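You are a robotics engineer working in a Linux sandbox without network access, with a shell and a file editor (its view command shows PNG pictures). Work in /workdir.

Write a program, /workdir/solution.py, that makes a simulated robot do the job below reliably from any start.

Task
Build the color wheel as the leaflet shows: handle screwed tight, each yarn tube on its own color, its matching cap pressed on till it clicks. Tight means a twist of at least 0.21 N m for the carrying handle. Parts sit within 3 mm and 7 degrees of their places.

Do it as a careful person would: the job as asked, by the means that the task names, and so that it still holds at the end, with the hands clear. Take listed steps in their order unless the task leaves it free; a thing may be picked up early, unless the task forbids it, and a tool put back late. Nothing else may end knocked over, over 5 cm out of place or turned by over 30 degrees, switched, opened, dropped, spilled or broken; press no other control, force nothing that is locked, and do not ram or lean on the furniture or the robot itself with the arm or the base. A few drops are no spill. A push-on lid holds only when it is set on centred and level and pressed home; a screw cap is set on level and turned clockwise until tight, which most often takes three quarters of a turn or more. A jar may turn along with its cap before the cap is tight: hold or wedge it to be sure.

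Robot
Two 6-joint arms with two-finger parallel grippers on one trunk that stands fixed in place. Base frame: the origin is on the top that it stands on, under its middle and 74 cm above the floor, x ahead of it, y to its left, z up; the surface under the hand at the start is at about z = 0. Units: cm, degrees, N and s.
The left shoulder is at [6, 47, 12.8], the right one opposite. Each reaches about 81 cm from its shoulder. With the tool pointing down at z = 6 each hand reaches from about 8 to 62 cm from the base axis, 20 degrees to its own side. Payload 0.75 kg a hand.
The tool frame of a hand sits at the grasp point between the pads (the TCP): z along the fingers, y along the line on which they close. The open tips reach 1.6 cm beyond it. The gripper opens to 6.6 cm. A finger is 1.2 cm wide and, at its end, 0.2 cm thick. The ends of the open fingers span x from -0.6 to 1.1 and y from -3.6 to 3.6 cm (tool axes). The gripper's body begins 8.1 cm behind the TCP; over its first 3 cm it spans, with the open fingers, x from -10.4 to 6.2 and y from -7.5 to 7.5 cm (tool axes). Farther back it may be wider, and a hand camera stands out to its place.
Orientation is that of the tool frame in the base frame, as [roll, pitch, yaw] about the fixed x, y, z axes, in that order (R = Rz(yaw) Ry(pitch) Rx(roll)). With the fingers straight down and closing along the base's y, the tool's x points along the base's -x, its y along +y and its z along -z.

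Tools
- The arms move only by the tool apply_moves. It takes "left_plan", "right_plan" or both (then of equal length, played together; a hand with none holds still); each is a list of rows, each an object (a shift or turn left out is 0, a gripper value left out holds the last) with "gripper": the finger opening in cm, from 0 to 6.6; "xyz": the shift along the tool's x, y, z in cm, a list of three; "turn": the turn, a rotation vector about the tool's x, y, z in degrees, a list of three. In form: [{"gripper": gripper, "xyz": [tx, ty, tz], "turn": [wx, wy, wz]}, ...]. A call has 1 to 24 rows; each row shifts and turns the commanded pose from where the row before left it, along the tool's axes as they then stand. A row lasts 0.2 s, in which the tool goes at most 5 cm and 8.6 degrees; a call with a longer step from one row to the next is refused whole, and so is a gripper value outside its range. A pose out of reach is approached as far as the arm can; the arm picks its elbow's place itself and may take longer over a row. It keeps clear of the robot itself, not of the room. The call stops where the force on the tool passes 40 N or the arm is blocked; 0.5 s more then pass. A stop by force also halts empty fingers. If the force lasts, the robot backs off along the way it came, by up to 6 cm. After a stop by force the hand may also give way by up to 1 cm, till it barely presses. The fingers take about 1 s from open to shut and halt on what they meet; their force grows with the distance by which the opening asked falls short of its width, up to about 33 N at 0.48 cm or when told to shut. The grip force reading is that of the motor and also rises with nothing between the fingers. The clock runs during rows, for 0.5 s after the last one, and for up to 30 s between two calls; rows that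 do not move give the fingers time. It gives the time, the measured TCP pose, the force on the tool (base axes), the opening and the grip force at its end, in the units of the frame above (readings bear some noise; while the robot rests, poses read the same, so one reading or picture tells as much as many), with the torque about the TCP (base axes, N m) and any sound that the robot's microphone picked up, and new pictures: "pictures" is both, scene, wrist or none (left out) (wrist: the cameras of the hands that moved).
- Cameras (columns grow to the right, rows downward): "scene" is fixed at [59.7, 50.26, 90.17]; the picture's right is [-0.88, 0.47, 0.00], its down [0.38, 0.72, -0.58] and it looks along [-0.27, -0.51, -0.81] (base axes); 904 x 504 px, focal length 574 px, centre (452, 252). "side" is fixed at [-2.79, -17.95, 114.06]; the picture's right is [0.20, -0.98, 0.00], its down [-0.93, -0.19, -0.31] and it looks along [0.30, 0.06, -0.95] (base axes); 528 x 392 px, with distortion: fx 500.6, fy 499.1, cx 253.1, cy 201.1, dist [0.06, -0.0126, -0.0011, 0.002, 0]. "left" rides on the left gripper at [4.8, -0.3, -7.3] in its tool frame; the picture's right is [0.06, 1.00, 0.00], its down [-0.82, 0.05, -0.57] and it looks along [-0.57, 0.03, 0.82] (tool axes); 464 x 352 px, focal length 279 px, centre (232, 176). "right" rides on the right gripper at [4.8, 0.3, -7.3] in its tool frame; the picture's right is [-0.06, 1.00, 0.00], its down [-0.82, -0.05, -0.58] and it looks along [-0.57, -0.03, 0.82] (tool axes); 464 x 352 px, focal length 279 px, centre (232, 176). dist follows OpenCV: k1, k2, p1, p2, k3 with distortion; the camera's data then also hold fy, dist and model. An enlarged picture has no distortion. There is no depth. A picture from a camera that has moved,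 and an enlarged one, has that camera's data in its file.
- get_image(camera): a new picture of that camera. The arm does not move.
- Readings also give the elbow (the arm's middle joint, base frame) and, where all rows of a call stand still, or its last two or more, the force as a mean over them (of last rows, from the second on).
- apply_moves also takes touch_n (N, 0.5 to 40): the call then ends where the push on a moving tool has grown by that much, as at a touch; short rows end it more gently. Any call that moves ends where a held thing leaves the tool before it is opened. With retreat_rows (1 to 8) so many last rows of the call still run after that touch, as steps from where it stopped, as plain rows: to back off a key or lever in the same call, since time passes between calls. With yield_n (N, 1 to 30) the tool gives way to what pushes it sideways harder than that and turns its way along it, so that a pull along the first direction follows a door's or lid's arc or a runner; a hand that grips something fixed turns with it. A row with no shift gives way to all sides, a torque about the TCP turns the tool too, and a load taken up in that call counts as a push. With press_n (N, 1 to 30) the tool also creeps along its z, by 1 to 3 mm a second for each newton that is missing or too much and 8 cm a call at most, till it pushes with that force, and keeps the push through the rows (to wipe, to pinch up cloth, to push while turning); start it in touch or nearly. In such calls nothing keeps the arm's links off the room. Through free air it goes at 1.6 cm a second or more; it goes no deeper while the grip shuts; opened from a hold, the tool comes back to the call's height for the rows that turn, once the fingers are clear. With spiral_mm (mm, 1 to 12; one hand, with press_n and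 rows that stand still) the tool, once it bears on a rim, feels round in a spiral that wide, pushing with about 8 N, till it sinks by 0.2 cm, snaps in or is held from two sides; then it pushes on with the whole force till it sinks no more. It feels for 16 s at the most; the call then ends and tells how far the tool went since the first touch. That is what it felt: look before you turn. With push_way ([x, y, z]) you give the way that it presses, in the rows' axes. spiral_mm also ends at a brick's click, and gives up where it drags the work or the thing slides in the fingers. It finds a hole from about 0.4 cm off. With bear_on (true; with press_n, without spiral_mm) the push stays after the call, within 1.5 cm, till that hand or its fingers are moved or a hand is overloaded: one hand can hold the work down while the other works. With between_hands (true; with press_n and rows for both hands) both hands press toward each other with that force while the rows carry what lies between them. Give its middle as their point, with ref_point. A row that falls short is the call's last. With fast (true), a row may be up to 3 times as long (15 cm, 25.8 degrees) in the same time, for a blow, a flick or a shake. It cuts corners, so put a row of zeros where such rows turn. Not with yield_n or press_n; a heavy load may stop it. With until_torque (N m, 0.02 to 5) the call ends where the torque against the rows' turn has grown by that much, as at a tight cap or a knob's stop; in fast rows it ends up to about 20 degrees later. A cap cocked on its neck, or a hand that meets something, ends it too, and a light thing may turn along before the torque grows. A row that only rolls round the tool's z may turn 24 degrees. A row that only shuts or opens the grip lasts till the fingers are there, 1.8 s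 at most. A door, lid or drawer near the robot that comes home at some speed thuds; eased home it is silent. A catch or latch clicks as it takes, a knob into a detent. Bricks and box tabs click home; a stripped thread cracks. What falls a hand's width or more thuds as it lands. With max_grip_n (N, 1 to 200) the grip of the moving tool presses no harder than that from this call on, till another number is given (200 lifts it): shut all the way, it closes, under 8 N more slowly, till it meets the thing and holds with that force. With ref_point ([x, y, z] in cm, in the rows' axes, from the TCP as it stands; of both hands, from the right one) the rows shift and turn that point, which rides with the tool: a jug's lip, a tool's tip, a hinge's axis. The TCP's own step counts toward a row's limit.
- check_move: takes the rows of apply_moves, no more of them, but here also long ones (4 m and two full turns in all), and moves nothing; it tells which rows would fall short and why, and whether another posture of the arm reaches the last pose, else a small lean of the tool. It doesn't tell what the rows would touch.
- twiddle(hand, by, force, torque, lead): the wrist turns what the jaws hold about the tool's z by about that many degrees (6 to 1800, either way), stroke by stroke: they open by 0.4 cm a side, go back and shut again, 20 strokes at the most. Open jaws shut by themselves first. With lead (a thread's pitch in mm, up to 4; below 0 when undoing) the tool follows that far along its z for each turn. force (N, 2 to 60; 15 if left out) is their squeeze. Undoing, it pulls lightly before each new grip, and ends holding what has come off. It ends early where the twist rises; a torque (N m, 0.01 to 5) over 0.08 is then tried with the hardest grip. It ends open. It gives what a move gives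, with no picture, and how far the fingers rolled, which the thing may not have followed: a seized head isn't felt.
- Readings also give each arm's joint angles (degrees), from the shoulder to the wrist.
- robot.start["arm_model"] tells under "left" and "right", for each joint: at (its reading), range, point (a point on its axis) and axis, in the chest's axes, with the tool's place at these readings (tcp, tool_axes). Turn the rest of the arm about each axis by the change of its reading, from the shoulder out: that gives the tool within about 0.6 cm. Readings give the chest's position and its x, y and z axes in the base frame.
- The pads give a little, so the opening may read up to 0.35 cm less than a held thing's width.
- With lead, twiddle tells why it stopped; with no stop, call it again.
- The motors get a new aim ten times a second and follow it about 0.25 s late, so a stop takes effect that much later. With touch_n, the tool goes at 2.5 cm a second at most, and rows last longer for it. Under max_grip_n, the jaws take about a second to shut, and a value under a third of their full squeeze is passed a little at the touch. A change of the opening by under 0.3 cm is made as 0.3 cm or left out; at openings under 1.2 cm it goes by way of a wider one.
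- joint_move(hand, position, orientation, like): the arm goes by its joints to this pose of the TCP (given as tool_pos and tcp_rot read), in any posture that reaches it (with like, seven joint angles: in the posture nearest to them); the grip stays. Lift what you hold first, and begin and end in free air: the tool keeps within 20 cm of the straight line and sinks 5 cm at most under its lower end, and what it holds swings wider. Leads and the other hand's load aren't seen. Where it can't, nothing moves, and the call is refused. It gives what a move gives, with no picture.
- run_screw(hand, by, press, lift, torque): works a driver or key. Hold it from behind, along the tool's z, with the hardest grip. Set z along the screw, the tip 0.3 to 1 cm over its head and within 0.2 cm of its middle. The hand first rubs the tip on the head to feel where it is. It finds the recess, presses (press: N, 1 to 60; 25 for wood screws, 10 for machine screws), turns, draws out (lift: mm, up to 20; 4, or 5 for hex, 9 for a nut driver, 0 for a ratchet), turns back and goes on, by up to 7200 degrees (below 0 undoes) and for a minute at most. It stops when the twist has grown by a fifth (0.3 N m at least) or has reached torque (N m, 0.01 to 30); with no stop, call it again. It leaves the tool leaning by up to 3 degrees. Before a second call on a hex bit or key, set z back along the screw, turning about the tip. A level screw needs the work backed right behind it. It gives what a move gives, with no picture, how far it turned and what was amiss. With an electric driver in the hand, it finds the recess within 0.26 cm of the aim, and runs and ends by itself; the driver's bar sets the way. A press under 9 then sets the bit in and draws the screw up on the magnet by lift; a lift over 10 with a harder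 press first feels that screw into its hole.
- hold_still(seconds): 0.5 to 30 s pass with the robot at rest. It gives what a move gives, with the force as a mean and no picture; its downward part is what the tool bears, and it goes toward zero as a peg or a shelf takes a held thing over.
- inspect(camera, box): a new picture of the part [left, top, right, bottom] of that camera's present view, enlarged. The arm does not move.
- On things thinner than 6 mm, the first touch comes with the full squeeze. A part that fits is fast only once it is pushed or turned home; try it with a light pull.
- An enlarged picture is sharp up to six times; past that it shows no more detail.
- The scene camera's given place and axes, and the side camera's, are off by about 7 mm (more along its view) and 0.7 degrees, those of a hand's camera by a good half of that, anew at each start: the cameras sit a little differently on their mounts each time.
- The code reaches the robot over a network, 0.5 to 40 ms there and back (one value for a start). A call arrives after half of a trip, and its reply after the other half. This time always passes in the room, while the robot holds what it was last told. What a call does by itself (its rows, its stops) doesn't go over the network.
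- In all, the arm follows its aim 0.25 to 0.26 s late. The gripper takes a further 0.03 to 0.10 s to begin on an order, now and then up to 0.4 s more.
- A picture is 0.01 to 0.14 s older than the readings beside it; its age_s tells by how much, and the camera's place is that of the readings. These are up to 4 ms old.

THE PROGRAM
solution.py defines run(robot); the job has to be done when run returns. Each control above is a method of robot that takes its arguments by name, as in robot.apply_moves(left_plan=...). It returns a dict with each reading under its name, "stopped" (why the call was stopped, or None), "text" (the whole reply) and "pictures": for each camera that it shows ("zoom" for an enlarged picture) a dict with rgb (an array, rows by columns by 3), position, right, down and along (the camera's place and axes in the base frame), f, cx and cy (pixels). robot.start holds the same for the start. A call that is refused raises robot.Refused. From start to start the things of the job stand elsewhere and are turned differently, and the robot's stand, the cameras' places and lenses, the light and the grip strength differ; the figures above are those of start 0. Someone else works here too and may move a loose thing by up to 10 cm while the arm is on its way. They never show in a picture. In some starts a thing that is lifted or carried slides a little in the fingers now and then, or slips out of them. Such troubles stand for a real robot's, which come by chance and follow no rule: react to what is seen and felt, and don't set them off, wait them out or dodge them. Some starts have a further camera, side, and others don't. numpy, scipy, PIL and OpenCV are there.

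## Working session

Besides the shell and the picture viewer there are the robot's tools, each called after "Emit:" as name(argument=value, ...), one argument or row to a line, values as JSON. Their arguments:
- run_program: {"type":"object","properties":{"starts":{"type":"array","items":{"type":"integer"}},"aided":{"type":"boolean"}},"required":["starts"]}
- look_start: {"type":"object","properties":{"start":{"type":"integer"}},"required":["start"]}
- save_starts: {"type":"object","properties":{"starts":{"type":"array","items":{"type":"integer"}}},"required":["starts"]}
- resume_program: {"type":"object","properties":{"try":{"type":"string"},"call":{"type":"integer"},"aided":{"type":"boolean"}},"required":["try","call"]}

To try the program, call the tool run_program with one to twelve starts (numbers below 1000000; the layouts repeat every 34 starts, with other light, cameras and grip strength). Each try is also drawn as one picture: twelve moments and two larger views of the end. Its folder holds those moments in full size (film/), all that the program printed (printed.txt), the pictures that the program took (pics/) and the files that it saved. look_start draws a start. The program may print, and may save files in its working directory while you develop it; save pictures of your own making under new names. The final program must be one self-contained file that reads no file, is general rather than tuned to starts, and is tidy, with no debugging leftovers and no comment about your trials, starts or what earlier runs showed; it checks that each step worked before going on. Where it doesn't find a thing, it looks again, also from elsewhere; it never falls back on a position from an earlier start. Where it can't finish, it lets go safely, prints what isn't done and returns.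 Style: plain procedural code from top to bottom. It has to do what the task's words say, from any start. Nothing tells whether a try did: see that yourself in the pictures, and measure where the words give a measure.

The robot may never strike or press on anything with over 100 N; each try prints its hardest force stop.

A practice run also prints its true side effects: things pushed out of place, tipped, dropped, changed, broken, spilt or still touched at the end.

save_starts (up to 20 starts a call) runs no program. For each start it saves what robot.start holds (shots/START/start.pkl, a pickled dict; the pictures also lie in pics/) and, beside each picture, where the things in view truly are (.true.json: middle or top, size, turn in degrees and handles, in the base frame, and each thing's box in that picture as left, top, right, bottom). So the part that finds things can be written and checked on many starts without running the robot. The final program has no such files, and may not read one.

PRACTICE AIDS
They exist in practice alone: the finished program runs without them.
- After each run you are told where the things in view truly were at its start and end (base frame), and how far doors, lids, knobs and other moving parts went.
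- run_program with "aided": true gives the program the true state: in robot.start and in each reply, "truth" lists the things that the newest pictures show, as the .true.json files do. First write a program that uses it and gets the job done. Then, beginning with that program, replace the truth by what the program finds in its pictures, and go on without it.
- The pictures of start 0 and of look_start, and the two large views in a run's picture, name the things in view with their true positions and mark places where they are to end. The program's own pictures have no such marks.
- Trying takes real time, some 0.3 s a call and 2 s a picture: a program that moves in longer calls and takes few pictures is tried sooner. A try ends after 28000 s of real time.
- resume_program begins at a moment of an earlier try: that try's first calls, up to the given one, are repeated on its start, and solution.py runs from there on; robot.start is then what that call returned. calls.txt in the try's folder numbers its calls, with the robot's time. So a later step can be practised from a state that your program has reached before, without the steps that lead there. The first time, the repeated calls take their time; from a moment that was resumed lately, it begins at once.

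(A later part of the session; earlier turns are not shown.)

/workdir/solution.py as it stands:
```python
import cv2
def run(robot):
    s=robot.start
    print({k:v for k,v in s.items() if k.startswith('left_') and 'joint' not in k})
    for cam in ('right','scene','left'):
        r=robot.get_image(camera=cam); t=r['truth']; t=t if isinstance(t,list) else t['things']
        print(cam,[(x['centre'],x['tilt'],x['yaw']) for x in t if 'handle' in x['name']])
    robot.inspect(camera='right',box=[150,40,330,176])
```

```bash
cd /workdir; cat src/50_parts.py src/55_room.py
```

```text
# ---------------------------------------------------------------- the parts and their poses
#
# A part's z axis points up when it is in place; the plate's x axis points at one of its holes.
# Shapes are coaxial cylinders: radius, lower end, upper end.

BODY = {'tube': [(1.25, -4.75, 4.75)], 'cap': [(1.55, -0.8, 0.8)], 'spacer': [(1.5, -2.1, 2.1)],
        'handle': [(1.3, -3.3, 1.6), (1.6, 1.6, 3.3)], 'plate': [(9.4, -1.0, -0.4), (1.6, -0.4, 1.0)]}
VISIBLE = {**BODY, 'spacer': [(1.47, -2.07, 2.07)], 'tube': [(1.08, -4.35, 3.98)], 'cap': [(1.545, -0.8, 0.68)],
           'handle': [(1.3, -3.3, 1.35), (1.57, 1.95, 3.2)]}
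HOLE_RADIUS, PLATE_APOTHEM, PLATE_FACE = 1.305, 8.33, -0.4
FINGER_OUTLINE = np.array([[x, y, z] for z, xs, ys in ((1.75, (-0.35, 0.9), (0.0, 0.35)), (-3, (-2.1, 2.2), (0.35, 2.7)),
                                                       (-5, (-2.95, 2.95), (0.5, 3.2))) for x in xs for y in ys])


def new_part(kind, color, p=None, axes=None):
    """A part; while it is lost it has no pose but a last place. Shunned are the grasps that have failed on it."""
    return Record(kind=kind, color=color, name=kind if color is None else f'{color} {kind}', p=p, axes=axes,
                  done=False, fastened=False, oriented=False, mendings=0, last=None, shunned=[], false_leads=[])


def axes_along(up):
    return turn_onto(UP, unit(up))


def circle(radius, z, angles):
    """Points, tangents and outward directions round a circle."""
    a = np.radians(angles)
    outward = np.stack([np.cos(a), np.sin(a), 0 * a], 1)
    return radius * outward + z * UP, np.cross(UP, outward), outward


def cylinder_edges(radius, low, high, eye):
    """Edges of a cylinder as seen from eye: points, tangents, outward ways and whether on the outline."""
    apart = math.hypot(eye[0], eye[1])
    half = math.degrees(math.acos(radius / apart)) if apart > radius else 0
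    angles = np.arange(-177, 180, 6.)
    side_seen = np.abs(angles) < half
    pieces = []
    for z, sign in ((low, -1), (high, 1)):
        face_seen = (eye[2] - z) * sign > 0
        points, tangents, outward = circle(radius, z, heading(eye) + angles)
        keep = side_seen | face_seen
        pieces.append([x[keep] for x in (points, tangents, outward + sign * UP, side_seen ^ face_seen)])
    heights = np.arange(low + 0.15, high - 0.1, 0.25)[:, None]
    for side in (-half, half) if half > 20 else ():
        outward = direction(heading(eye) + side) + 0 * heights
        pieces.append([radius * outward + heights * UP, UP + 0 * heights, outward, heights[:, 0] < np.inf])
    return pieces


def plate_edges(eye):
    pieces = []
    for k in range(6):
        middle = RING_CIRCLE * direction(60 * k)
        points, tangents, outward = circle(HOLE_RADIUS, PLATE_FACE, np.arange(0, 360, 15.))
        pieces.append([points + middle, tangents, -outward, outward @ (eye - middle) > 0])
        along = np.linspace(-3.8, 3.8, 12)[:, None]
        out, way = direction(60 * k) + 0 * along, direction(60 * k + 90) + 0 * along
        pieces.append([PLATE_APOTHEM * out + along * way + PLATE_FACE * UP, way, out, out @ eye < PLATE_APOTHEM + 3])
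    points, tangents, outward = circle(*BODY['plate'][1][::2], np.arange(0, 360, 10.))
    return pieces + [[points, tangents, outward, points[:, 0] > np.inf]]


def cylinder_gaps(local, radius, low, high):
    """Signed distance of points (in a cylinder's own frame) from its surface."""
    side = np.hypot(local[..., 0], local[..., 1]) - radius
    end = np.abs(local[..., 2] - (low + high) / 2) - (high - low) / 2
    return np.hypot(np.maximum(side, 0), np.maximum(end, 0)) + np.minimum(np.maximum(side, end), 0)


def sight_blocked(eye, points, radius, low, high):
    """Whether the lines from eye to the points pass through a cylinder; all in its own frame."""
    d = points - eye
    a = np.maximum((d[..., :2] ** 2).sum(-1), 1e-9)
    nearest = -(d[..., :2] @ eye[:2]) / a
    depth = np.sqrt(np.maximum(nearest ** 2 - (eye[:2] @ eye[:2] - radius ** 2) / a, 0))
    climb = np.where(np.abs(d[..., 2]) < 1e-9, 1e-9, d[..., 2])
    ends = (low - eye[2]) / climb, (high - eye[2]) / climb
    enter = np.maximum(np.maximum(nearest - depth, np.minimum(*ends)), 0)
    return enter < np.minimum(np.minimum(nearest + depth, np.maximum(*ends)), 1)


def hidden_by(part, eye, points, grow=0.0, shapes=BODY):
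    eye, points = (eye - part.p) @ part.axes, (points - part.p) @ part.axes
    return np.any([sight_blocked(eye, points, r + grow, low - grow, high + grow)
                   for r, low, high in shapes[part.kind]], 0)


def open_area(view):
    """The pixels that the camera's own fingers leave free."""
    if view.free is None:
        view.free = np.ones(view.rgb.shape[:2], np.uint8)
        for side in (-1, 1) if view.hand else ():
            corners = (FINGER_OUTLINE + [0, view.width / 2 - 0.08, 0]) * [1, side, 1]
            pixels = project(view, view.tool[0] + corners @ view.tool[1].T)
            cv2.fillConvexPoly(view.free, cv2.convexHull(np.round(pixels).astype(np.int32)), 0)
    return view.free


def likeness(view, part):
    """How much each pixel looks like the part's material, from 0 to 1."""
    key = part.color or part.kind
    if key not in view.likeness:
        hue, saturation, value = np.moveaxis(hsv_of(view), -1, 0)
        if part.color:
            near = np.exp(-(wrap(hue - HUES[COLORS.index(part.color)]) / HUE_WIDTHS[COLORS.index(part.color)]) ** 4)
            image = near * np.clip((saturation - 0.1) / 0.6, 0, 1) * np.clip(value / 0.15, 0, 1)
        elif part.kind == 'plate':
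            image = np.exp(-(wrap(hue - 35) / 15) ** 4) * np.clip((saturation - 0.07) / 0.2, 0, 1)
        else:
            image = np.clip(np.log(0.75 / (value + 0.02)) / 1.4, 0, 1)
        view.likeness[key] = cv2.GaussianBlur(image.astype(np.float32), (0, 0), 0.7)
    return view.likeness[key]


def strongest_change(view, pixels, normals, reach):
    """The nearest strong change of color along each normal, whichever way it goes."""
    steps = np.arange(-reach - 1, reach + 1.01, 0.5)
    profile = sample(smoothed(view), pixels[:, None] + steps[None, :, None] * normals[:, None])
    change = np.linalg.norm(profile[:, 2:] - profile[:, :-2], axis=-1)
    best = (change * np.exp(-0.5 * (steps[1:-1] / reach) ** 2))[:, 1:-1].argmax(1) + 1
    before, peak, after = (change[np.arange(len(pixels)), best + k] for k in (-1, 0, 1))
    shift = np.clip(0.5 * (before - after) / np.minimum(before - 2 * peak + after, -1e-6), -1, 1)
    return pixels + (steps[1:-1][best] + 0.5 * shift)[:, None] * normals, peak * (peak >= np.maximum(before, after))


def find_edges(view, part, reach, others):
    """Edges of a part within reach cm of its pose: its own points, their pixels, normals and how many were sought."""
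    eye = (view.place - part.p) @ part.axes
    pieces = plate_edges(eye) if part.kind == 'plate' else [
        piece for shape in VISIBLE[part.kind] for piece in cylinder_edges(*shape, eye)]
    local, tangents, outward, outline = (np.concatenate(x) for x in zip(*pieces))
    points = part.p + local @ part.axes.T
    pixels, normals = image_normals(view, points, tangents @ part.axes.T, outward @ part.axes.T)
    keep = in_picture(view, pixels, 4) & (sample(open_area(view), pixels, True, 0) > 0)
    if part.kind == 'plate':
        keep &= ~sight_blocked(eye, local, 1.7, -0.3, 0.9) | (local[:, 2] > 0)
    else:
        keep &= ~hidden_by(part, view.place, points, -0.03, VISIBLE)
    for other in others:
        keep &= ~hidden_by(other, view.place, points, 0.1)
    if part.kind == 'tube':     # at a grazing angle the wall mirrors and hides the yarn
        keep &= (np.abs(unit(eye - local)[:, 2]) < 0.88) | (local[:, 2] * np.sign(eye[2]) > 3.3)
    if part.kind == 'handle':   # a cone joins its shaft and knob
        keep &= np.abs(local[:, 2] - 1.65) > 0.35
    exact = reach < 0.12 and part.kind != 'tube'
    keep &= outline | (exact and part.kind in ('cap', 'plate'))
    if keep.sum() < 3:
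        return np.zeros((0, 3)), np.zeros((0, 2)), np.zeros((0, 2)), 0
    local, pixels, normals = local[keep], pixels[keep], normals[keep]
    reach = max(2, round(reach * view.f / norm(eye)))
    if exact:
        found, rise = strongest_change(view, pixels, normals, reach)
        good = rise > 0.025
    else:
        found, rise = strongest_rise(-likeness(view, part), pixels, normals, reach)
        good = rise > 0.04
    good &= sample(open_area(view), found, True, 0) > 0
    return local[good], found[good], normals[good], len(local)


def softened(misses, reach):
    """Misses weighted so that the far ones count for little."""
    return 0.5 * np.sign(misses) * np.sqrt(np.log1p((4 * misses / reach) ** 2))


def fit_pose(part, views, others=(), reaches=(0.8, 0.4, 0.2, 0.1, 0.06), belief=None):
    """Move a part's pose onto its edges in the views; gives the share of them that agree with it.

    belief(p, axes) gives the weighted misses of what else is known about the pose."""
    share = 0.0
    for reach in reaches:
        edges = [find_edges(view, part, reach, others) for view in views]
        if sum(len(e[0]) for e in edges) < 15:
            return 0.0
        scales = [norm(view.place - part.p) / view.f for view in views]

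        def pose(x):
            return part.p + x[:3], turn_matrix(x[3:] * 10) @ part.axes

        def misses(x):
            p, axes = pose(x)
            return np.concatenate([((project(view, p + local @ axes.T) - found) * normals).sum(1) * scale
                                   for view, scale, (local, found, normals, _) in zip(views, scales, edges)])

        def residuals(x):
            return np.concatenate([softened(misses(x), reach), x / 1.5, belief(*pose(x)) if belief else []])

        x = least_squares(residuals, np.zeros(6), max_nfev=10).x
        share = (np.abs(misses(x)) < 0.05 + max(scales)).sum() / sum(e[3] for e in edges)
        part.p, part.axes = pose(x)
    return share


def presence(part, views, others):
    """The share of a part's outline along which its color does end, roughly where its pose says."""
    hits, sought = 0, 0
    for view in views:
        local, found, _, count = find_edges(view, part, 0.3, others)
        misses = np.linalg.norm(project(view, part.p + local @ part.axes.T) - found, axis=1)
        hits, sought = hits + (misses < 1 + 0.13 * view.f / norm(view.place - part.p)).sum(), sought + count
    return hits / (sought + 3)


# ---------------------------------------------------------------- keeping clear of things
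#
# Fixtures are shaped like the parts, with boxes (two opposite corners) besides the cylinders.

BODY.update({
    'wheel': [(WHEEL_RADIUS, 0, WHEEL_TOP), (1.0, 0, STUD_TOP)],
    'pole': [(5.5, -2, 80)],
    'arm base': [(11.5, 0, 9), (7.0, 0, 17)],
    'board': [((-13.5, -13.9, 0), (13.5, 13.9, 0.8))],
    'racks': [((1.5, -10.1, 0), (11.8, 10.1, 2.8))],
    'pegs': [((-3.8, -11, 0), (3.8, 3, 1.6)), ((-8.3, 9.3, 0), (-6.7, 10.9, 2.4)), ((6.5, 9.6, 0), (7.5, 10.6, 2.4))],
    'leaflet': [((0, -21.1, -12), (14, 21.1, 30.2))],
    'unseen things': [((-10, -90, 0), (90, 90, 11.5))],
    'unseen leaflet': [((0, -60, -5), (20, 60, 45))],
})
FINGER_LEVELS = np.array([[1.6, -0.3, 0.8, 0.1, 0.25], [0, -1.0, 1.3, 0.15, 1.05],        # z, x range, y range
                          [-2.5, -1.8, 2.0, 0.4, 2.15], [-5, -2.85, 2.85, 0.7, 3.05], [-7, -2.85, 2.85, 0.7, 3.2]])
HAND_BALLS = np.array([[x, y, -8.6, 2.1] for x in (-1.4, 1.4) for y in np.linspace(-6.3, 6.3, 7)]
                      + [[x, y, z, 2.2] for x in (-10.1, -7.6, -5.1) for y in (-1.9, 1.9) for z in (-9.6, -12.2)]
                      + [[4.6, y, z, 2.0] for y in (-0.8, 0.8) for z in (-8.2, -10.2)]
                      + [[0, 0, z, 5.2] for z in (-13, -16.5)])


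def hand_balls(width):
    """Balls (x, y, z, radius) in the tool frame that cover the fingers and the hand's body."""
    levels = np.array([[np.interp(-z, -FINGER_LEVELS[:, 0], column) for column in FINGER_LEVELS.T]
                       for z in (1.6, 0.9, 0.1, -0.8, -1.8, -2.9, -4, -5, -6.2)])
    fingers = [[x, side * (width / 2 + y), z, 0.1] for z, x0, x1, y0, y1 in levels for side in (-1, 1)
               for x, y in ((x0, y0), (x1, y0), (x0, y1), ((x0 + x1) / 2, y1), (x1, y1))]
    return np.vstack([fingers, HAND_BALLS])


def held_balls(held):
    rims = [circle(radius, z, np.linspace(0, 360, 8 if radius < 3 else 30, endpoint=False))[0]
            for radius, low, high in BODY[held.part.kind] for z in np.linspace(low, high, 2 + int((high - low) / 2))]
    points = held.p + np.vstack(rims) @ held.axes.T
    return np.hstack([points, np.full((len(points), 1), 0.15)])


def balls_at(arm, postures, balls):
    """Centres (a row for each posture) and radii of the hand's balls and the forearm's."""
    centres = []
    for q in postures:
        elbow, wrist, tcp, axes = skeleton(q)
        centres.append(np.vstack([tcp + balls[:, :3] @ axes.T, np.linspace(wrist, elbow, 7)]))
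    return shoulder_of(arm) + np.array(centres), np.append(balls[:, 3], [4.8] * 7)


def carried_balls(arm, width=None):
    balls = hand_balls(arm.width if width is None else width)
    return np.vstack([balls, held_balls(arm.held)]) if arm.held else balls


def box_gaps(local, low, high):
    beyond = np.maximum(low - local, local - high)
    return np.linalg.norm(np.maximum(beyond, 0), axis=-1) + np.minimum(beyond.max(-1), 0)


def gaps_to(thing, points):
    local = (points - thing.p) @ thing.axes
    return np.min([cylinder_gaps(local, *shape) if len(shape) == 3 else box_gaps(local, *shape)
                   for shape in BODY[thing.kind]], 0)


def obstacles(world, without=()):
    held = [arm.held.part for arm in world.arms if arm.held]
    return [thing for thing in world.fixtures + world.parts
            if thing.p is not None and not any(thing is other for other in (*without, *held))]


def clearance(world, arm, postures, balls, without=()):
    """The room that is left round the arm in each posture; fingertips may come close to what is flat."""
    centres, radii = balls_at(arm, postures, balls)
    flat_bonus = 0.5 * (radii < 0.12)
    gaps = centres[..., 2] + flat_bonus
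    for thing in obstacles(world, without):
        near = ((centres - thing.p) ** 2).sum(-1) < (18 if thing.kind in VISIBLE else 200) ** 2
        if near.any():
            bonus = np.broadcast_to(flat_bonus, near.shape)[near] if thing.kind in ('board', 'pegs') else 0
            gaps[near] = np.minimum(gaps[near], gaps_to(thing, centres[near]) + bonus)
    return (gaps - radii).min(1)


def room_between_arms(arm, postures, others=None):
    """The least distance from the arm in these postures to the other arm, in its present or the given ones."""
    mine, my_radii = balls_at(arm, postures, carried_balls(arm)[::2])
    theirs, their_radii = balls_at(arm.other, others or [arm.other.q], carried_balls(arm.other)[::2])
    apart = cdist(mine.reshape(-1, 3), theirs.reshape(-1, 3))
    return (apart - np.tile(my_radii, len(mine))[:, None] - np.tile(their_radii, len(theirs))).min()


# ---------------------------------------------------------------- finding a way

def joint_line(a, b):
    return list(np.linspace(a, b, 2 + int(np.abs(b - a).max() / 3)))


def ways_out(arm, q):
    """Paths that raise the hand from a posture by more and more."""
    p, axes = pose_at(arm, q)
    ways = [[q]]
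    for rise in (3, 7, 12):
        path = straight_path(arm, p + rise * UP, axes, q)
        if path and comfortable(path[-1], 0):
            ways.append([q] + path)
    for way in (ways[0], ways[-1]):
        last = way[-1]
        raised = last + np.array([0, -14, 0, 0, 0, 0]), last + np.array([0, -26, 14, 0, 0, 0])
        folded = np.array([last[0], *PARKED[1:5], last[5]])
        ways += [way + joint_line(last, end)[1:] for end in (*raised, folded) if comfortable(end, 0)]
    return ways


def plan_path(world, arm, goal, balls, shun_other, widening):
    """The shortest of some raised paths to a posture, with more and more room away from its ends; or None."""
    ends = np.array([arm.p, pose_at(arm, goal)[0]])
    room_at_ends = np.minimum(clearance(world, arm, [arm.q, goal], balls), 3) - 0.3
    apart = min(2.5, room_between_arms(arm, [arm.q]) - 0.3)

    def clear(path):
        places = np.array([pose_at(arm, q)[0] for q in path])
        needed = np.minimum((room_at_ends + widening * cdist(places, ends)).min(1), 2.2)
        return (np.all(clearance(world, arm, path, balls) > needed)
                and (not shun_other or room_between_arms(arm, path[::2]) > apart))

    def length(way):
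        return sum(np.abs((b - a) * [1, 1, 0.6, 0.4, 0.4, 0.3]).max() for a, b in zip(way, way[1:]))

    outs, ins = ([(way, length(way)) for way in ways_out(arm, q) if clear(way)] for q in (arm.q, goal))
    pairs = [(out_length + in_length + length([out[-1], into[-1]]), out, into)
             for out, out_length in outs for into, in_length in ins]
    for _, out, into in sorted(pairs, key=lambda pair: pair[0]):
        middle = joint_line(out[-1], into[-1])
        if clear(middle):
            return out[1:] + middle[1:] + into[-2::-1]
    return None


def travel(world, arm, goal, width=None, make_way=True):
    """Take the arm to a posture; the other arm parks if it is in the way and may give way."""
    balls = carried_balls(arm, max(arm.width, width or 0))
    for widening, speed in ((0.2, 5 if arm.held else 7), (0.07, 3), (0.02, 2)):
        path = plan_path(world, arm, goal, balls, not make_way, widening)
        if path:
            if make_way and min(room_between_arms(arm, path[::2]) + 4, room_between_arms(arm, [goal])) < 9:
                park(world, arm.other)
            follow(arm, path, speed, 2.3 * speed, grip=width, rest=1)
            return
    raise Trouble(f'no clear way for the {arm.name} arm')


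def park(world, arm):
    if np.abs(arm.q - PARKED).max() > 3:
        travel(world, arm, PARKED, make_way=False)


def view_postures(arm, target, distances, tilts, step=20):
    """Postures in which the hand's camera has the target in the part of its picture above the fingers."""
    for azimuth in range(0, 360, step):
        for tilt in tilts:
            gaze = rot_z(azimuth) @ rot_y(180 + tilt)
            for roll in range(0, 360, 30):
                axes = gaze @ rot_z(roll) @ rot_y(23)
                for distance in distances:
                    place = target - distance * gaze[:, 2]
                    q = joints_for(arm, place - axes @ CAMERA_PLACE[arm.name], axes)
                    if comfortable(q):
                        yield q, place


def whim(world):
    """A chance cost that grows with every setback, so that the same choice is not made over and over."""
    return world.rng.uniform(0, max(0, world.setbacks - 1))


def best_view(world, arm, target, distances, tilts, cost, others=None):
    """The cheapest view posture that has room; with others, also beside these postures of the other arm."""
    options = [(np.abs(q - arm.q).max() / 150 + 0.5 * strain(q) + cost(place) + whim(world), q)
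               for q, place in view_postures(arm, target, distances, tilts)]
    balls = hand_balls(OPEN)
    for _, q in sorted(options, key=lambda option: option[0]):
        if clearance(world, arm, [q], balls)[0] > 2.2 and (not others or room_between_arms(arm, [q], others) > 4.5):
            return q
    return None


def closeup(arm, target, half):
    """An enlarged view that reaches half cm to either side of the target."""
    place, axes = hand_camera(arm.name, arm.error, arm.q)
    given = arm.first_picture
    local = (target - place) @ axes
    size = np.array(given['rgb'].shape[1::-1])
    reach = size / 2 * np.clip(given['f'] * half / local[2] / (size[1] / 2), 1 / 6, 1)
    middle = np.clip(size / 2 + given['f'] * local[:2] / local[2], reach, size - reach)
    reply = arm.robot.inspect(camera=arm.name, box=[*(middle - reach).tolist(), *(middle + reach).tolist()])
    return hand_view(arm, reply['pictures']['zoom'])
```

```bash
cd /workdir; cat src/70_grasp.py src/68_check.py
```

```text
# ---------------------------------------------------------------- choosing grasps
#
# A hold is a part's pose in the tool frame. The fingers close across the part's axis, at some
# height along it; the hold's lean is the angle between that axis and the tool's. A stance is a
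# way for an arm to take or leave a part in a given pose with a given hold.

STEPS = ('spacer', 'plate', 'handle', 'tube', 'cap')
GRIP_HEIGHTS = {'spacer': (1.1, 0), 'plate': (0.5,), 'handle': (2.4, 0.3), 'tube': (3.3, 1.5, 0, -2.5), 'cap': (0.1,)}
GRIP_FORCE = {'spacer': 20, 'plate': 30, 'handle': 24, 'tube': 20, 'cap': 20}
SEAT_HEIGHT = {'spacer': 3.1, 'plate': 6.2, 'handle': 10.5, 'tube': 5.75, 'cap': 10.0}
ENTRY = {'spacer': 7.5, 'plate': 3.3, 'handle': 1.3, 'tube': 4.8, 'cap': 1.3}       # first touch, over the seat
SEATING_LEAN = {'spacer': 30, 'plate': 30, 'handle': 0, 'tube': 20, 'cap': 20}
LEANS = (0, 10, -10, 20, -20, 30, -30, 45, -45, 60, -60, 90, -90, 110, -110, 130, -130, 150, -150, 165, -165, 180)
BACK = 6


def new_hold(part, lean, height):
    axes = tool_down(30, lean).T
    return Record(part=part, p=np.array([0, 0, 1]) - height * axes[:, 2], axes=axes, spoilt=False)


def lean_of(hold):
    return angle_between(hold.axes[:, 2], np.array([0, 0, -1]))


def thickness(part):
    """The part's width where the fingers take it."""
    return 2 * max(radius for radius, _, _ in BODY[part.kind] if radius < 3)


def tool_for(hold, p, axes):
    """The tool pose that puts the held part in a pose."""
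    tool = axes @ hold.axes.T
    return p - tool @ hold.p, tool


def seat_of(world, part):
    """The pose in which a part is to end."""
    if part.color is None:
        return at_height(world.wheel, SEAT_HEIGHT[part.kind]), rot_z(world.wheel[2])
    middle, angle = world.wheel, world.wheel[2] - 60 * COLORS.index(part.color)
    if world.plate.done:
        middle, angle = world.plate.p, angle + wrap(heading(world.plate.axes[:, 0]) - angle, 60)
    return at_height(middle + RING_CIRCLE * direction(angle), SEAT_HEIGHT[part.kind]), np.eye(3)


def its_turn(world, part):
    """Whether the leaflet's steps before the part's own are done."""
    return all(other.done for other in world.parts if STEPS.index(other.kind) < STEPS.index(part.kind))


def distance_from_post(world, part):
    """How near a part comes to the wheel's axis."""
    return min(cdist(np.linspace(*np.split(rims, 2), 9).reshape(-1, 3)[:, :2], [world.wheel[:2]]).min()
               for rims in body_points(part))


def find_stance(world, arm, hold, p, axes, rise=3, liking=None):
    """The best stance from which the hand can both back away open and rise with the part; or None."""
    part = hold.part
    if part.kind != 'plate':
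        axes = rot_z(heading(axes[:, 2])) @ rot_y(angle_between(axes[:, 2], UP))
    options = []
    for spin in range(0, 360, 60 if part.kind == 'plate' else 15):
        tcp, tool = tool_for(hold, p, axes @ rot_z(spin))
        if tool[2, 2] > -0.4 or abs(tool[2, 1]) > 0.45 or not comfortable(joints_for(arm, tcp, tool)):
            continue
        way = [joints_for(arm, tcp + shift, tool) for shift in (*np.outer((0, 1.5, 3.5, BACK), -tool[:, 2]), rise * UP)]
        if not comfortable(way[3], 3):
            del way[3]
        if all(comfortable(q, 3) for q in way):
            cost = 0.5 * max(map(strain, way)) + 4 * abs(tool[2, 1]) + (liking(tool) if liking else 0) + whim(world)
            options.append((cost, way, tool))
    best, ground = None, np.vstack(body_points(new_part(part.kind, None, p, axes)))[:, 2].min()
    for cost, way, tool in sorted(options, key=lambda option: option[0]):
        for extra, gap in ((0, 2.4), (0.5, 1.2)):
            if best and cost + extra > best.cost:
                continue
            width = thickness(part) + gap
            room = clearance(world, arm, way, hand_balls(width), [part]).min()
            tips = p[2] + ((hand_balls(width)[:, :3] - hold.p) @ tool[2]).min()
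            total = cost + extra + 3 * max(0, 1.2 - room) ** 2 + 50 * max(0, ground + 0.2 - tips)
            if room > 0.1 and (best is None or total < best.cost):
                best = Record(arm=arm, hold=hold, cost=total, p=p, axes=tool @ hold.axes, tool=tool, width=width,
                              q=way[0], back=way[-2], above=way[-1])
    return best


def seating_stance(world, arm, hold):
    """The stance that seats the held part, turned so that the other arm can look across the fingers."""
    part = hold.part
    if hold.spoilt or lean_of(hold) > SEATING_LEAN[part.kind] + (5 if part.kind == 'handle' else 9):
        return None
    p, axes = seat_of(world, part)
    watcher = unit(at_height(shoulder_of(arm.other) - p, 0))
    return find_stance(world, arm, hold, p, axes, ENTRY[part.kind] + 2.5,
                       lambda tool: 1.5 * (tool[:, 0] @ watcher) ** 2 + (lean_of(hold) / 25) ** 2)


def taking_stances(world, part):
    """The best stance for each arm and hold in which the part can be taken from where it is."""
    stances = []
    rise = max(3, SEAT_HEIGHT[part.kind] + ENTRY[part.kind] + 1 - part.p[2]) if on_the_wheel(world, part) else 3

    def liking(tool):
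        return sum(3 * math.exp(-norm(turn_vector(tool.T @ failed)) / 25) for failed in part.shunned)

    poses = [part.axes, flipped(part).axes] if part.kind == 'spacer' else [part.axes]
    for lean in LEANS[:7] if part.kind == 'plate' or upright(part) and part.kind == 'tube' else LEANS:
        for rank, height in enumerate(GRIP_HEIGHTS[part.kind]):
            hold = new_hold(part, lean, height)
            for arm, axes in itertools.product(world.arms, poses) if held_balls(hold)[:, 2].min() > -5.5 else ():
                stance = find_stance(world, arm, hold, part.p, axes, rise, liking)
                if stance:
                    stance.cost += 0.6 * rank + 2 * (1 + stance.tool[2, 2])
                    stances.append(stance)
    return sorted(stances, key=lambda stance: stance.cost)


def on_the_wheel(world, part):
    return norm((part.p - world.wheel)[:2]) < RING_CIRCLE + 1


def free_spots(world, part, span):
    """Level places on the table or the boards for a part that spans so far from its middle, and the room round each."""
    spots = level_grid((30, 0), 48, 2, 0).reshape(-1, 3)
    spots = spots[(spots[:, 0] > 9) & (spots[:, 0] < 50)]
    level = np.ones(len(spots), bool)
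    for board in (thing for thing in world.fixtures if thing.kind == 'board'):
        beyond = (np.abs((spots - board.p) @ board.axes)[:, :2] - [13.5, 13.9]).max(1)
        level &= np.abs(beyond) > span + 1.2
        spots[beyond < 0, 2] = 0.8
    room = np.min([gaps_to(thing, spots + 0.7 * UP) for thing in obstacles(world, [part]) if thing.kind != 'board'], 0)
    keep = level & (room > span + 1.5)
    return spots[keep], room[keep] - BODY[part.kind][0][0]


def likely_spots(world, part, span, giver, taker):
    """A few free spots that suit both the arm that puts the part down and the one that takes it next."""
    spots, room = free_spots(world, part, span)
    cost = 0.08 * np.maximum(7 - room, 0) ** 2 + cdist(spots, [part.p])[:, 0] / 60 + spots[:, 2]
    for arm, easy in ((giver, 52), (taker, 48)):
        reach = cdist(spots[:, :2], [shoulder_of(arm)[:2]])[:, 0]
        cost += (np.maximum(reach - easy, 0) / 7) ** 2 + (np.maximum(34 - reach, 0) / 7) ** 2
    chosen = []
    for _ in range(8 if len(spots) else 0):
        chosen.append(spots[cost.argmin()])
        cost += 3 * np.exp(-cdist(spots, chosen[-1:])[:, 0] / 3)
    return chosen


def ways_to_rest(part):
    """Tilts in which a part may be let go on a level place, each with its span, its middle's height and a penalty."""
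    radius, bottom = BODY[part.kind][0][:2]
    tilts = {'plate': {0: 2.5}, 'cap': {0: 2.5, 22: 8, 40: 12, 90: 25, 180: 45}}.get(part.kind, {0: 2.5, 90: 25})
    return [(tilt, max(radius, -bottom * (tilt == 90)), np.abs(rot_y(tilt)[2]) @ [radius, 0, -bottom], penalty)
            for tilt, penalty in tilts.items()]


def plan_move(world, part, takes):
    """Choose one of the stances that take a part, and the one that leaves it: on its seat or on the way there."""
    plans = []
    for take in takes if its_turn(world, part) else ():
        seating = seating_stance(world, take.arm, take.hold)
        if seating:
            plans.append((take.cost + seating.cost, take, seating, True))
    holds = [new_hold(part, lean, GRIP_HEIGHTS[part.kind][0]) for lean in LEANS]
    finals = sorted(filter(None, (seating_stance(world, arm, hold) for arm in world.arms for hold in holds[:7])),
                    key=lambda stance: stance.cost)
    if not finals:
        raise Trouble(f'neither arm reaches the place of the {part.name}')
    for (tilt, span, lift, penalty), giver in itertools.product(ways_to_rest(part), world.arms):
        mine = [take for take in takes if take.arm is giver and abs(lean_of(take.hold) - tilt) < 66][:8]
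        nexts = finals[:4] if tilt < 90 else [Record(arm=giver, hold=hold, cost=3) for hold in holds
                                              if 25 < tilt - lean_of(hold) < 55]
        spots = likely_spots(world, part, span, giver, nexts[0].arm) if mine else ()
        for spot, turn in itertools.product(spots, range(0, 360, 45) if tilt else (0,)):
            least = min((plan[0] for plan in plans), default=math.inf) - penalty
            if mine[0].cost + nexts[0].cost > least:
                break
            p, rest = spot + lift * UP, rot_z(turn) @ rot_y(tilt)
            settled = (spot + 0.8 * UP, np.eye(3)) if 0 < tilt < 90 else (p, rest)
            retakes = ((after, find_stance(world, after.arm, after.hold, *settled)) for after in nexts)
            onward = min((after.cost + retake.cost for after, retake in retakes if retake), default=12)
            for take in (take for take in mine if take.cost + onward < least):
                leave = find_stance(world, giver, take.hold, p, rest)
                if leave:
                    plans.append((penalty + take.cost + leave.cost + onward, take, leave, False))
    if not plans:
        raise Trouble(f'there is no way to move the {part.name}')
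    return min(plans, key=lambda plan: plan[0])[1:]


# ---------------------------------------------------------------- keeping track of things

def lose(part, last):
    part.p, part.last, part.done, part.fastened, part.shunned = None, at_height(last, 0), False, False, []


def loose_parts(world):
    return [part for part in obstacles(world) if part.kind in VISIBLE and not part.done]


def search(world):
    """Look for the lost parts, first round where they were last and then all over the table."""
    views = []
    for count, within in ((4, 10), (8, math.inf), (8, math.inf)):
        lost = [part for part in world.parts if part.p is None]
        if not lost:
            return
        for part in loose_parts(world):     # it may have been taken for the lost one of its color
            if any(part.color == other.color and norm(part.p - other.last) < within for other in lost):
                lose(part, part.p)
        views += survey(world, count, lost[0].last if within < math.inf else None, views)
        detect(world, [part for part in world.parts if part.p is None], views)
    for part in world.parts:
        part.false_leads = []


def refind_wheel(world):
    """Find the wheel base anew, and move along what has been put on it."""
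    views = survey(world, 4, at_height(world.wheel, 0))
    wheel, share = max((spot_wheel(view, world.wheel, 12) for view in views), key=lambda found: found[1])
    for reach in (8, 4, 2):
        sightings = [(view, sector_edges(view, wheel, reach)) for view in views]
        if share < 0.15 or sum(len(edges[0]) for _, edges in sightings) < 60:
            raise Trouble('the wheel base is not to be found')
        wheel = least_squares(lambda x: np.concatenate([edge_misses(view, x, edges) for view, edges in sightings]),
                              wheel, loss='cauchy', f_scale=reach / 4).x
    if norm((wheel - world.wheel)[:2]) > 0.4 or abs(wrap(wheel[2] - world.wheel[2])) > 2:
        turn = rot_z(wheel[2] - world.wheel[2])
        for thing in obstacles(world):
            if thing.done or thing.kind == 'wheel':
                thing.p, thing.axes = at_height(wheel, 0) + turn @ (thing.p - at_height(world.wheel, 0)), turn @ thing.axes
        world.wheel = wheel
    world.wheel_lost = False


def upright(part):
    return part.axes[2, 2] > math.cos(math.radians(7))


def likely_axes(world, part, fresh):
    """Axes to start a part's fit from, the likeliest first, each with the tilt that it may be off by."""
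    if part.kind == 'cap' and fresh and not (part.oriented and part.axes[2, 2] < 0.6):
        rest = resting_axes(world, part)
        tipped = [rot_z(angle) @ rot_y(25) for angle in range(0, 360, 90)] + ([part.axes] if part.axes[2, 2] < 0.8 else [])
        return [(rest, 0.2 if rest[2, 2] == 1 else 3), (np.eye(3), 0.2)] + [(axes, 8) for axes in tipped]
    return [(np.eye(3), 0.2) if part.kind != 'plate' and upright(part) else (part.axes, 3)]


def refit(world, part, views, shift=0.8):
    """Bring a loose part's pose up to date from close views; it is lost if they do not show it there."""
    others, trials, shares = neighbours(world, part), [], []
    reaches = [reach for reach in (1.4, 0.8, 0.4, 0.2, 0.1, 0.06) if reach < 2 * shift]
    for axes, tilt in likely_axes(world, part, shift > 0.5):
        trials.append(new_part(part.kind, part.color, part.p, axes))
        belief = near_pose(trials[-1], [shift, shift, 0.35 if part.kind == 'cap' else 0.25], tilt)
        shares.append(fit_pose(trials[-1], views, others, reaches, belief))
    best = trials[0 if shares[0] > max(shares) - 0.25 else np.argmax(shares)]
    if presence(best, views, others) < (0.55 if shift > 0.5 else 0.35) or norm(best.p - part.p) > 3 * shift:
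        part.false_leads.append(part.p)
        lose(part, part.p)
        raise Trouble(f'the {part.name} is not where it was')
    part.p, part.axes = best.p, best.axes


def swung_fit(arm, views, others, reaches, belief, least):
    """The held part fitted to views, also as if it had swung about the pads; None if too little of it agrees."""
    part = arm.held.part
    pads, best = arm.p + arm.axes[:, 2], None
    for swing in (0, -12, 12, -24, 24, -36, 36):
        turn = turn_matrix(swing * arm.axes[:, 1])
        trial = new_part(part.kind, part.color, pads + turn @ (part.p - pads), turn @ part.axes)
        near = near_pose(trial, 0.4, 2 if part.kind == 'cap' else 4)
        share = fit_pose(trial, views, others, reaches, lambda p, axes: [*belief(p, axes), *near(p, axes)])
        if share > least:
            best, least = trial, share + 0.05
        if share > 0.62:
            break
    return best


def correct_hold(arm, pose):
    """Take a measured pose for that of the held part; one that has swung far calls for a new plan."""
    part = arm.held.part
    swung = angle_between(pose.axes[:, 2], part.axes[:, 2]) > 9
    arm.held = hold_between(arm.p, arm.axes, part, pose)
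    update_pose(arm)
    if swung:
        raise Trouble(f'the {part.name} has turned in the fingers')


def refit_in_hand(arm):
    """Measure with the hand's own camera how its part sits between the fingers."""
    view, across = look(arm), arm.axes[:, 1]

    def belief(p, axes):
        return (p - arm.p) @ across / 0.1, axes[:, 2] @ across / 0.02

    pose = swung_fit(arm, [view], (), (0.8, 0.4, 0.2, 0.1, 0.06), belief, 0.45)
    if pose:
        correct_hold(arm, pose)
    return view


def hold_between(p, axes, part, pose):
    return Record(part=part, p=(pose.p - p) @ axes, axes=axes.T @ pose.axes, spoilt=False)


def watch_for_strays(world, view, around):
    """Notice loose parts that have come near a point, by patches of their color that nothing accounts for."""
    for color in COLORS:
        probe = new_part('cap', color)
        free = unexplained(world, view, probe, 1.0)
        if world.plate.p is not None:
            cover(free, view, np.vstack(body_points(world.plate, 1.0)))
        _, _, stats, middles = cv2.connectedComponentsWithStats(material(view, probe) * free)
        for area, middle in zip(stats[1:, cv2.CC_STAT_AREA], middles[1:]):
            spot = on_level(view, middle, 2)
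            if (area * (norm(spot - view.place) / view.f) ** 2 > 2 and norm((spot - around)[:2]) < 10
                    and all(gaps_to(thing, spot) > 1 for thing in world.fixtures if 'leaflet' in thing.kind)
                    and all(norm(spot - earlier) > 4 for earlier in world.strays)):
                world.strays.append(spot)
                for part in loose_parts(world):
                    if part.color == color:
                        lose(part, spot)
                raise Trouble(f'something {color} has come in the way')


def openness(view, tube, end):
    """How much one end of a tube looks like the open one, where the bare wall runs on far past the yarn."""
    eye = (view.place - tube.p) @ tube.axes

    def changes(points):
        steps = np.diff(sample(smoothed(view), project(view, tube.p + points @ tube.axes.T)).mean(-2), axis=0)
        return steps - steps.mean(0)

    def past_yarn(lengths):
        return (end * (4.165 + lengths) - 0.185)[:, None] * UP

    half = math.degrees(math.acos(1.25 / math.hypot(eye[0], eye[1])))
    sides = circle(1, 0, heading(eye) + np.array([-half, half]))[0]
    across = np.arange(1.1, 1.42, 0.015)[:, None, None, None] * sides[:, None]
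    near, far = (changes(across + past_yarn(np.linspace(*span, 12))) for span in ((-0.1, 0.2), (0.42, 0.68)))
    arc = circle(1.2, 0, heading(eye) + 180 * (eye[2] * end > 4.75) + np.arange(-60, 61, 5))[0]
    bottom = np.linalg.norm(changes(arc + past_yarn(np.arange(0.22, 0.52, 0.015))[:, None]), axis=-1).max()
    wall = np.clip((near * far).sum() / norm(near) ** 2, 0, 1) + min(norm(far) / norm(near), 1.2)
    return wall - 0.5 * math.log(bottom + 0.002)


def hollowness(view, cap, end):
    """How far the shading of one end of a cap is from that of a plain face."""
    local = np.vstack([circle(radius, 0.8 * end, np.arange(0, 360, 15))[0] for radius in np.arange(0.4, 1.35, 0.15)])
    shade = np.log(sample(hsv_of(view)[..., 2], project(view, cap.p + local @ cap.axes.T)) + 0.03)
    return np.std(shade - local @ np.linalg.lstsq(local, shade, rcond=None)[0])


def right_way_round(world, part, view):
    """The evidence in a close view that the part's top is the end taken for it; below 0 it is the other."""
    if part.kind == 'tube':
        return openness(view, part, 1) - openness(view, part, -1)
    if part.kind == 'cap':
        facing = unit(view.place - part.p) @ part.axes[:, 2]
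        plainness = np.clip(2.5 * math.log(0.065 / (hollowness(view, part, np.sign(facing)) + 1e-3)), -2, 2)
        return np.sign(facing) * plainness * np.interp(abs(facing), (0.3, 0.45, 0.85, 0.95), (0, 1, 1, 0.5))
    trials = [Record(**vars(part)), flipped(part)]
    kept, turned = (fit_pose(trial, [view], neighbours(world, part), belief=near_pose(trial, 0.5, 8)) for trial in trials)
    return 12 * (kept - turned)


def examine(world, part):
    """Tell the top of a part from its bottom, with as many close views as it takes."""
    arm = min(world.arms, key=lambda arm: norm(part.p - shoulder_of(arm)))
    evidence, places = 0.0, []

    def cost(place):
        facing = abs(unit(place - part.p) @ part.axes[:, 2])
        return (4 * abs(facing - 0.7 * (part.kind == 'cap')) + norm(place - part.p) / 20
                + sum(3 * math.exp(-norm(place - earlier) / 5) for earlier in places))

    while abs(evidence) < 1.8 and len(places) < 3:
        from_above = part.kind == 'cap' and not places      # only this tells well whether a cap is on its side
        q = best_view(world, arm, part.p, (15, 18, 23), (5, 12) if from_above else (5, 20, 40), cost)
        if q is None:
            raise Trouble(f'there is no good view of the {part.name}')
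        travel(world, arm, q, OPEN)
        view = closeup(arm, part.p, 6)
        refit(world, part, [view], 0.5 if places else 0.8)
        evidence += right_way_round(world, part, view)
        places.append(view.place)
    if evidence < 0:
        part.axes = flipped(part).axes
    part.oriented = True
```

```bash
cd /workdir/dev; cat lg.sh; cat build.py; ls /workdir/runs | tail -30; sed -n 1,60p devhooks.py 2>/dev/null; ls
```

```text
#!/bin/bash
# lg.sh RUN fromcall tocall
awk -v a=${2:-0} -v b=${3:-99999} '/^\[[0-9]+ /{c=substr($1,2)+0} c>=a&&c<=b' /workdir/runs/$1*/log.txt | sed -E 's/\[ +/[/g; s/ +/ /g; s/ \]/]/g; s/ h-?[0-9.]+ / /'
import glob,sys,json
def source():
    return ''.join(open(f).read() for f in sorted(glob.glob('/workdir/src/*.py')))
if __name__=='__main__':
    open('/workdir/dev/lib.py','w').write(source())
    if len(sys.argv)>1:
        if sys.argv[1]=='final': open('/workdir/solution.py','w').write(source())
        else:
            json.dump(eval('dict('+sys.argv[1]+')'),open('/workdir/dev/cfg.json','w'))
            open('/workdir/solution.py','w').write(source()+open('/workdir/dev/tail.py').read())
033_start142
033_start147
033_start148
033_start149
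033_start150
034_start181
035_start181
036_start181
037_start181
038_start181
039_start219
039_start221
039_start222
039_start223
039_start225
039_start226
039_start227
039_start228
040_start222
041_start223
042_start229
042_start230
042_start231
042_start233
042_start234
042_start235
042_start236
042_start237
043_start237
044_start237
__pycache__
build.py
c1.py
c2.py
c3.py
cal0.pkl
cal1.py
cal2.py
cal3.py
cal4.py
caps.pkl
cfg.json
common.py
ctx.sh
d1.py
e1.py
e2.py
e3.py
e30.py
e31.py
e32.py
e33.py
e4.py
e40.py
ed.py
ends.pkl
f1.py
f2.py
fake.py
fr.py
g1.py
g2.py
g3.py
g4.py
g5.py
g6.py
g7.py
h_drop.py
h_inv.py
h_one.py
h_txt.py
j1.py
j2.py
kin0.py
l1.py
lg.sh
lib.py
m.py
m1.py
m2.py
p1.py
p2.py
pn.py
pnp0.py
pv.py
r1.py
r2.py
r3.py
r4.py
res.py
rr.py
s1.py
s2.py
s_a.txt
s_b.txt
sh.py
sh2.py
sol_keep.py
syn.py
syn2.py
t1.py
t2.py
t3.py
t40.py
t41.py
t42.py
t43.py
t44.py
t45.py
t46.py
t47.py
t48.py
t49.py
t50.py
t51.py
t52.py
t53.py
t54.py
t55.py
t56.py
t57.py
tail.py
v1.py
v2.pkl
v2.py
v3.py
v4.py
vis.py
w1.py
worlds.pkl
xp.py
```

```bash
cd /workdir/dev; cat tail.py; grep -n "twist\|tighten\|insert" /workdir/runs/042_start237/log.txt | head -30
```

```text
# ================================================================ development only
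import pickle, time, copy, json, os, traceback
CFG = json.load(open('/workdir/dev/cfg.json'))
np.set_printoptions(precision=2, suppress=True, linewidth=200)
LOG = open('log.txt', 'w', buffering=1)
ST = Record(calls=0, t=0, n=0, truth={}, world=None, pics=0)
def log(*a): print(f'[{ST.calls} {ST.t:.0f}s]', *a, file=LOG)
class Spy:
    def __init__(s, robot): s.r = robot; s.start = {**robot.start, 'pictures': {'left': None, 'right': None}} if CFG.get('state') else robot.start; s.Refused = robot.Refused
    def __getattr__(s, name):
        def call(**k):
            ST.calls += 1
            r = getattr(s.r, name)(**k); ST.t = r.get('time_s', ST.t)
            if r.get('truth'):
                t = r['truth']; ST.truth = {x['name']: x for x in (t if isinstance(t, list) else t['things'])}
            for l in r['text'].split('\n'):
                if l.startswith('heard'): log(l)
            if r.get('stopped'): log('STOP', r['stopped'])
            return r
        return call
def tr(p):
    n = {'tube': f'{p.color} yarn tube', 'cap': f'{p.color} tube cap', 'spacer': 'long spacer', 'plate': 'tube guide plate', 'handle': 'carrying handle'}[p.kind]
    t = ST.truth.get(n)
    return f"T{t['centre']} t{t['tilt']}" if t else ''
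def ps(p): return f'{p.name} {p.p} up{p.axes[:, 2] * 57.3} h{heading(p.axes[:, 0]):.1f} {tr(p)}' if p.p is not None else f'{p.name} lost'
def bare(v):
    return Record(**{**vars(v), 'hsv': None, 'smooth': None, 'labels': None, 'likeness': {}})
def snapshot(world):
    rob = world.robot
    for x in (world, *world.arms): x.robot = None
    s = pickle.dumps(world)
    for x in (world, *world.arms): x.robot = rob
    return s
def dump(name, **k):
    ST.n += 1
    pickle.dump(k, open(f'{ST.calls:04d}_{name}.pkl', 'wb'))
def wrapf(name, after=None, before=None):
    f = globals()[name]
    def g(*a, **k):
        t = time.process_time(); b = before(*a, **k) if before else None
        r = f(*a, **k)
        if after: after(Record(r=r, b=b, dt=time.process_time() - t), *a, **k)
        return r
    globals()[name] = g
def sd(s):
    if not hasattr(s, 'tool'): return 'held'
    return f'{s.arm.name} c{s.cost:.1f} lean{lean_of(s.hold) * -np.sign(s.hold.axes[0, 2] + 1e-9):.0f} p{s.p} w{s.width:.1f} q{s.q.round()}'
_fit = fit_pose
def fit_pose(part, views, *a, **k):
    ST.fit = ST.share = _fit(part, views, *a, **k); ST.views = views
    return ST.share
_pres = presence
def presence(*a):
    ST.share = _pres(*a); return ST.share
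wrapf('plan_move', lambda o, w, p, t: log(f'PLAN {o.dt:.1f}s', p.name, '\n    take', sd(o.r[0]), '\n    seat' if o.r[2] else '\n    put', sd(o.r[1])))
def _rb(w, p, v, *a):
    if CFG.get('dump'): dump('refit', world=snapshot(w), part=p.name, views=[bare(x) for x in v], args=a, truth=ST.truth)
    return p.p
wrapf('refit', lambda o, w, p, v, *a: log('refit', ps(p), f'sh{ST.share:.2f} d{p.p - o.b}'), _rb)
def _lu(o, w, a):
    p = a.held.part; log('lined up', p.p + BODY[p.kind][0][1] * p.axes[:, 2] - seat_of(w, p)[0], 'calls', ST.calls - o.b)
wrapf('line_up', _lu, lambda w, a: ST.calls)
wrapf('refit_in_hand', lambda o, a: log('inhand', ps(a.held.part), f'sh{ST.share:.2f} d{a.held.p - o.b.p} {angle_between(a.held.axes[:, 2], o.b.axes[:, 2]):.1f}'), lambda a: a.held)
wrapf('right_way_round', lambda o, w, p, v: log('evidence', round(float(o.r), 2)))
wrapf('set_grip', lambda o, a, w, *f: log('grip', a.name, round(w, 1), '->', a.width))
wrapf('lower', lambda o, a, p, *x: log('lowered', a.p - p, 'F', a.force, ps(a.held.part).split(' up')[0] if a.held else ''))
wrapf('press', lambda o, a: log('pressed', o.r, a.force, 'moved', a.p - o.b[0], 'calls', ST.calls - o.b[1]), lambda a: (a.p, ST.calls))
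wrapf('twist', lambda o, a, *x: log('twist', o.r, round(a.q[5] - o.b), a.torque, a.force, a.p), lambda a: a.q[5])
wrapf('tighten', lambda o, a, f: log('TIGHTEN', o.r, f, round(a.q[5] - o.b), a.torque), lambda a, f: a.q[5])
def _g(o, w, a, posts, seat):
    p = a.held.part
    log(f'gauge {o.dt:.1f}s', ps(p), f'sh{ST.share:.2f} n{len(ST.views)} miss{(p.p + BODY[p.kind][0][1] * p.axes[:, 2] - seat)[:2]} d{p.p - o.b[0]}')
def _gb(w, a, *x):
    ST.raw = []; return a.held.part.p,
wrapf('gauge', _g, _gb)
_gauge = gauge
def gauge(w, a, posts, seat):
    snap = snapshot(w); p = a.held.part
    try: _gauge(w, a, posts, seat)
    finally:
        if CFG.get('dump'): dump('gauge', world=snap, arm=a.name, seat=seat, views=ST.raw, truth=ST.truth, result=(p.p, p.axes))
ST.raw = []
def _a(o, w, v, pivot):
    ST.raw.append(bare(v))
    if o.r is None or CFG.get('anchors'): log('   anchor', v.hand, None if o.r is None else f'{pivot - v.place - (pivot - o.r.place) @ o.r.axes @ v.axes.T} {turn_vector(o.r.axes @ v.axes.T)} az{heading(v.place - pivot):.0f}')
wrapf('anchored', _a)
wrapf('measure', lambda o, w, p, *x: log('MEASURED', o.r, ps(p), f'sh{ST.fit:.2f}/{ST.share:.2f} n{len(x[0])}', o.r and p.p - seat_of(w, p)[0]))
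wrapf('detect', lambda o, w, parts, v: log(f'detect {o.dt:.1f}s', *['\n    ' + ps(p) for p in parts]))
def _ck(w, part):
    open(f'state_{ST.calls:04d}.pkl', 'wb').write(snapshot(w))
wrapf('advance', None, _ck)
_print = print
def print(*a, **k):
    if 'file' not in k: log('PRINT', *a)
    _print(*a, **k)
_gb2 = get_bearings
def get_bearings(w):
    if CFG.get('state'):
        robot = w.robot
        vars(w).update(vars(pickle.load(open(CFG['state'], 'rb')))); ST.calls = int(CFG['state'][-8:-4])
        for x in (w, *w.arms): x.robot = robot
    else:
        _gb2(w)
    ST.world = w
    log('wheel', w.wheel)
_work_on = work_on
class Enough(BaseException): pass
def work_on(w, part, fin):
    if sum(p.done for p in w.parts) >= CFG.get('count', 99): raise Enough
    _work_on(w, part, fin)
def _tb(name):
    f = globals()[name]
    def g(*a):
        try: return f(*a)
        except Trouble: raise
        except Exception: log('CRASH', traceback.format_exc()); _print('CRASH'); raise
    globals()[name] = g
for _n in ('advance', 'recover', 'get_bearings', 'check_all'): _tb(_n)
if CFG.get('hook'): exec(open(CFG['hook']).read())
_run = run
def run(robot):
    try:
        _run(Spy(robot))
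    except Enough:
        pass
    except Exception:
        log(traceback.format_exc()); _print(traceback.format_exc()[-150:])
    log('END cpu', time.process_time())
68:[238 278s] twist False 185 [-0.1   0.    0.06] [-5.4  6.7 -1.2] [33.86  8.21 15.05]
116:[344 423s] twist False 185 [-0.33  0.2   0.09] [-4.3  5.8 -1.3] [33.61  7.71 13.8 ]
119:[350 441s] twist False 312 [ 0.15 -0.09  0.1 ] [-5.2  6.2  0.2] [33.34  7.88 13.58]
122:[356 460s] twist False 312 [0.06 0.   0.11] [-5.5  5.4  1.3] [33.45  7.79 13.64]
125:[362 478s] twist False 312 [0.02 0.12 0.07] [-2.3  2.8  4.3] [33.54  7.76 13.6 ]
128:[368 495s] twist False 312 [ 0.28 -0.03  0.13] [-1.1  0.2  4.6] [33.4   7.82 13.57]
132:[373 505s] twist True 18 [ 0.   -0.1  -0.38] [ 1.5 -1.1  0.3] [33.53  7.86 13.63]
```

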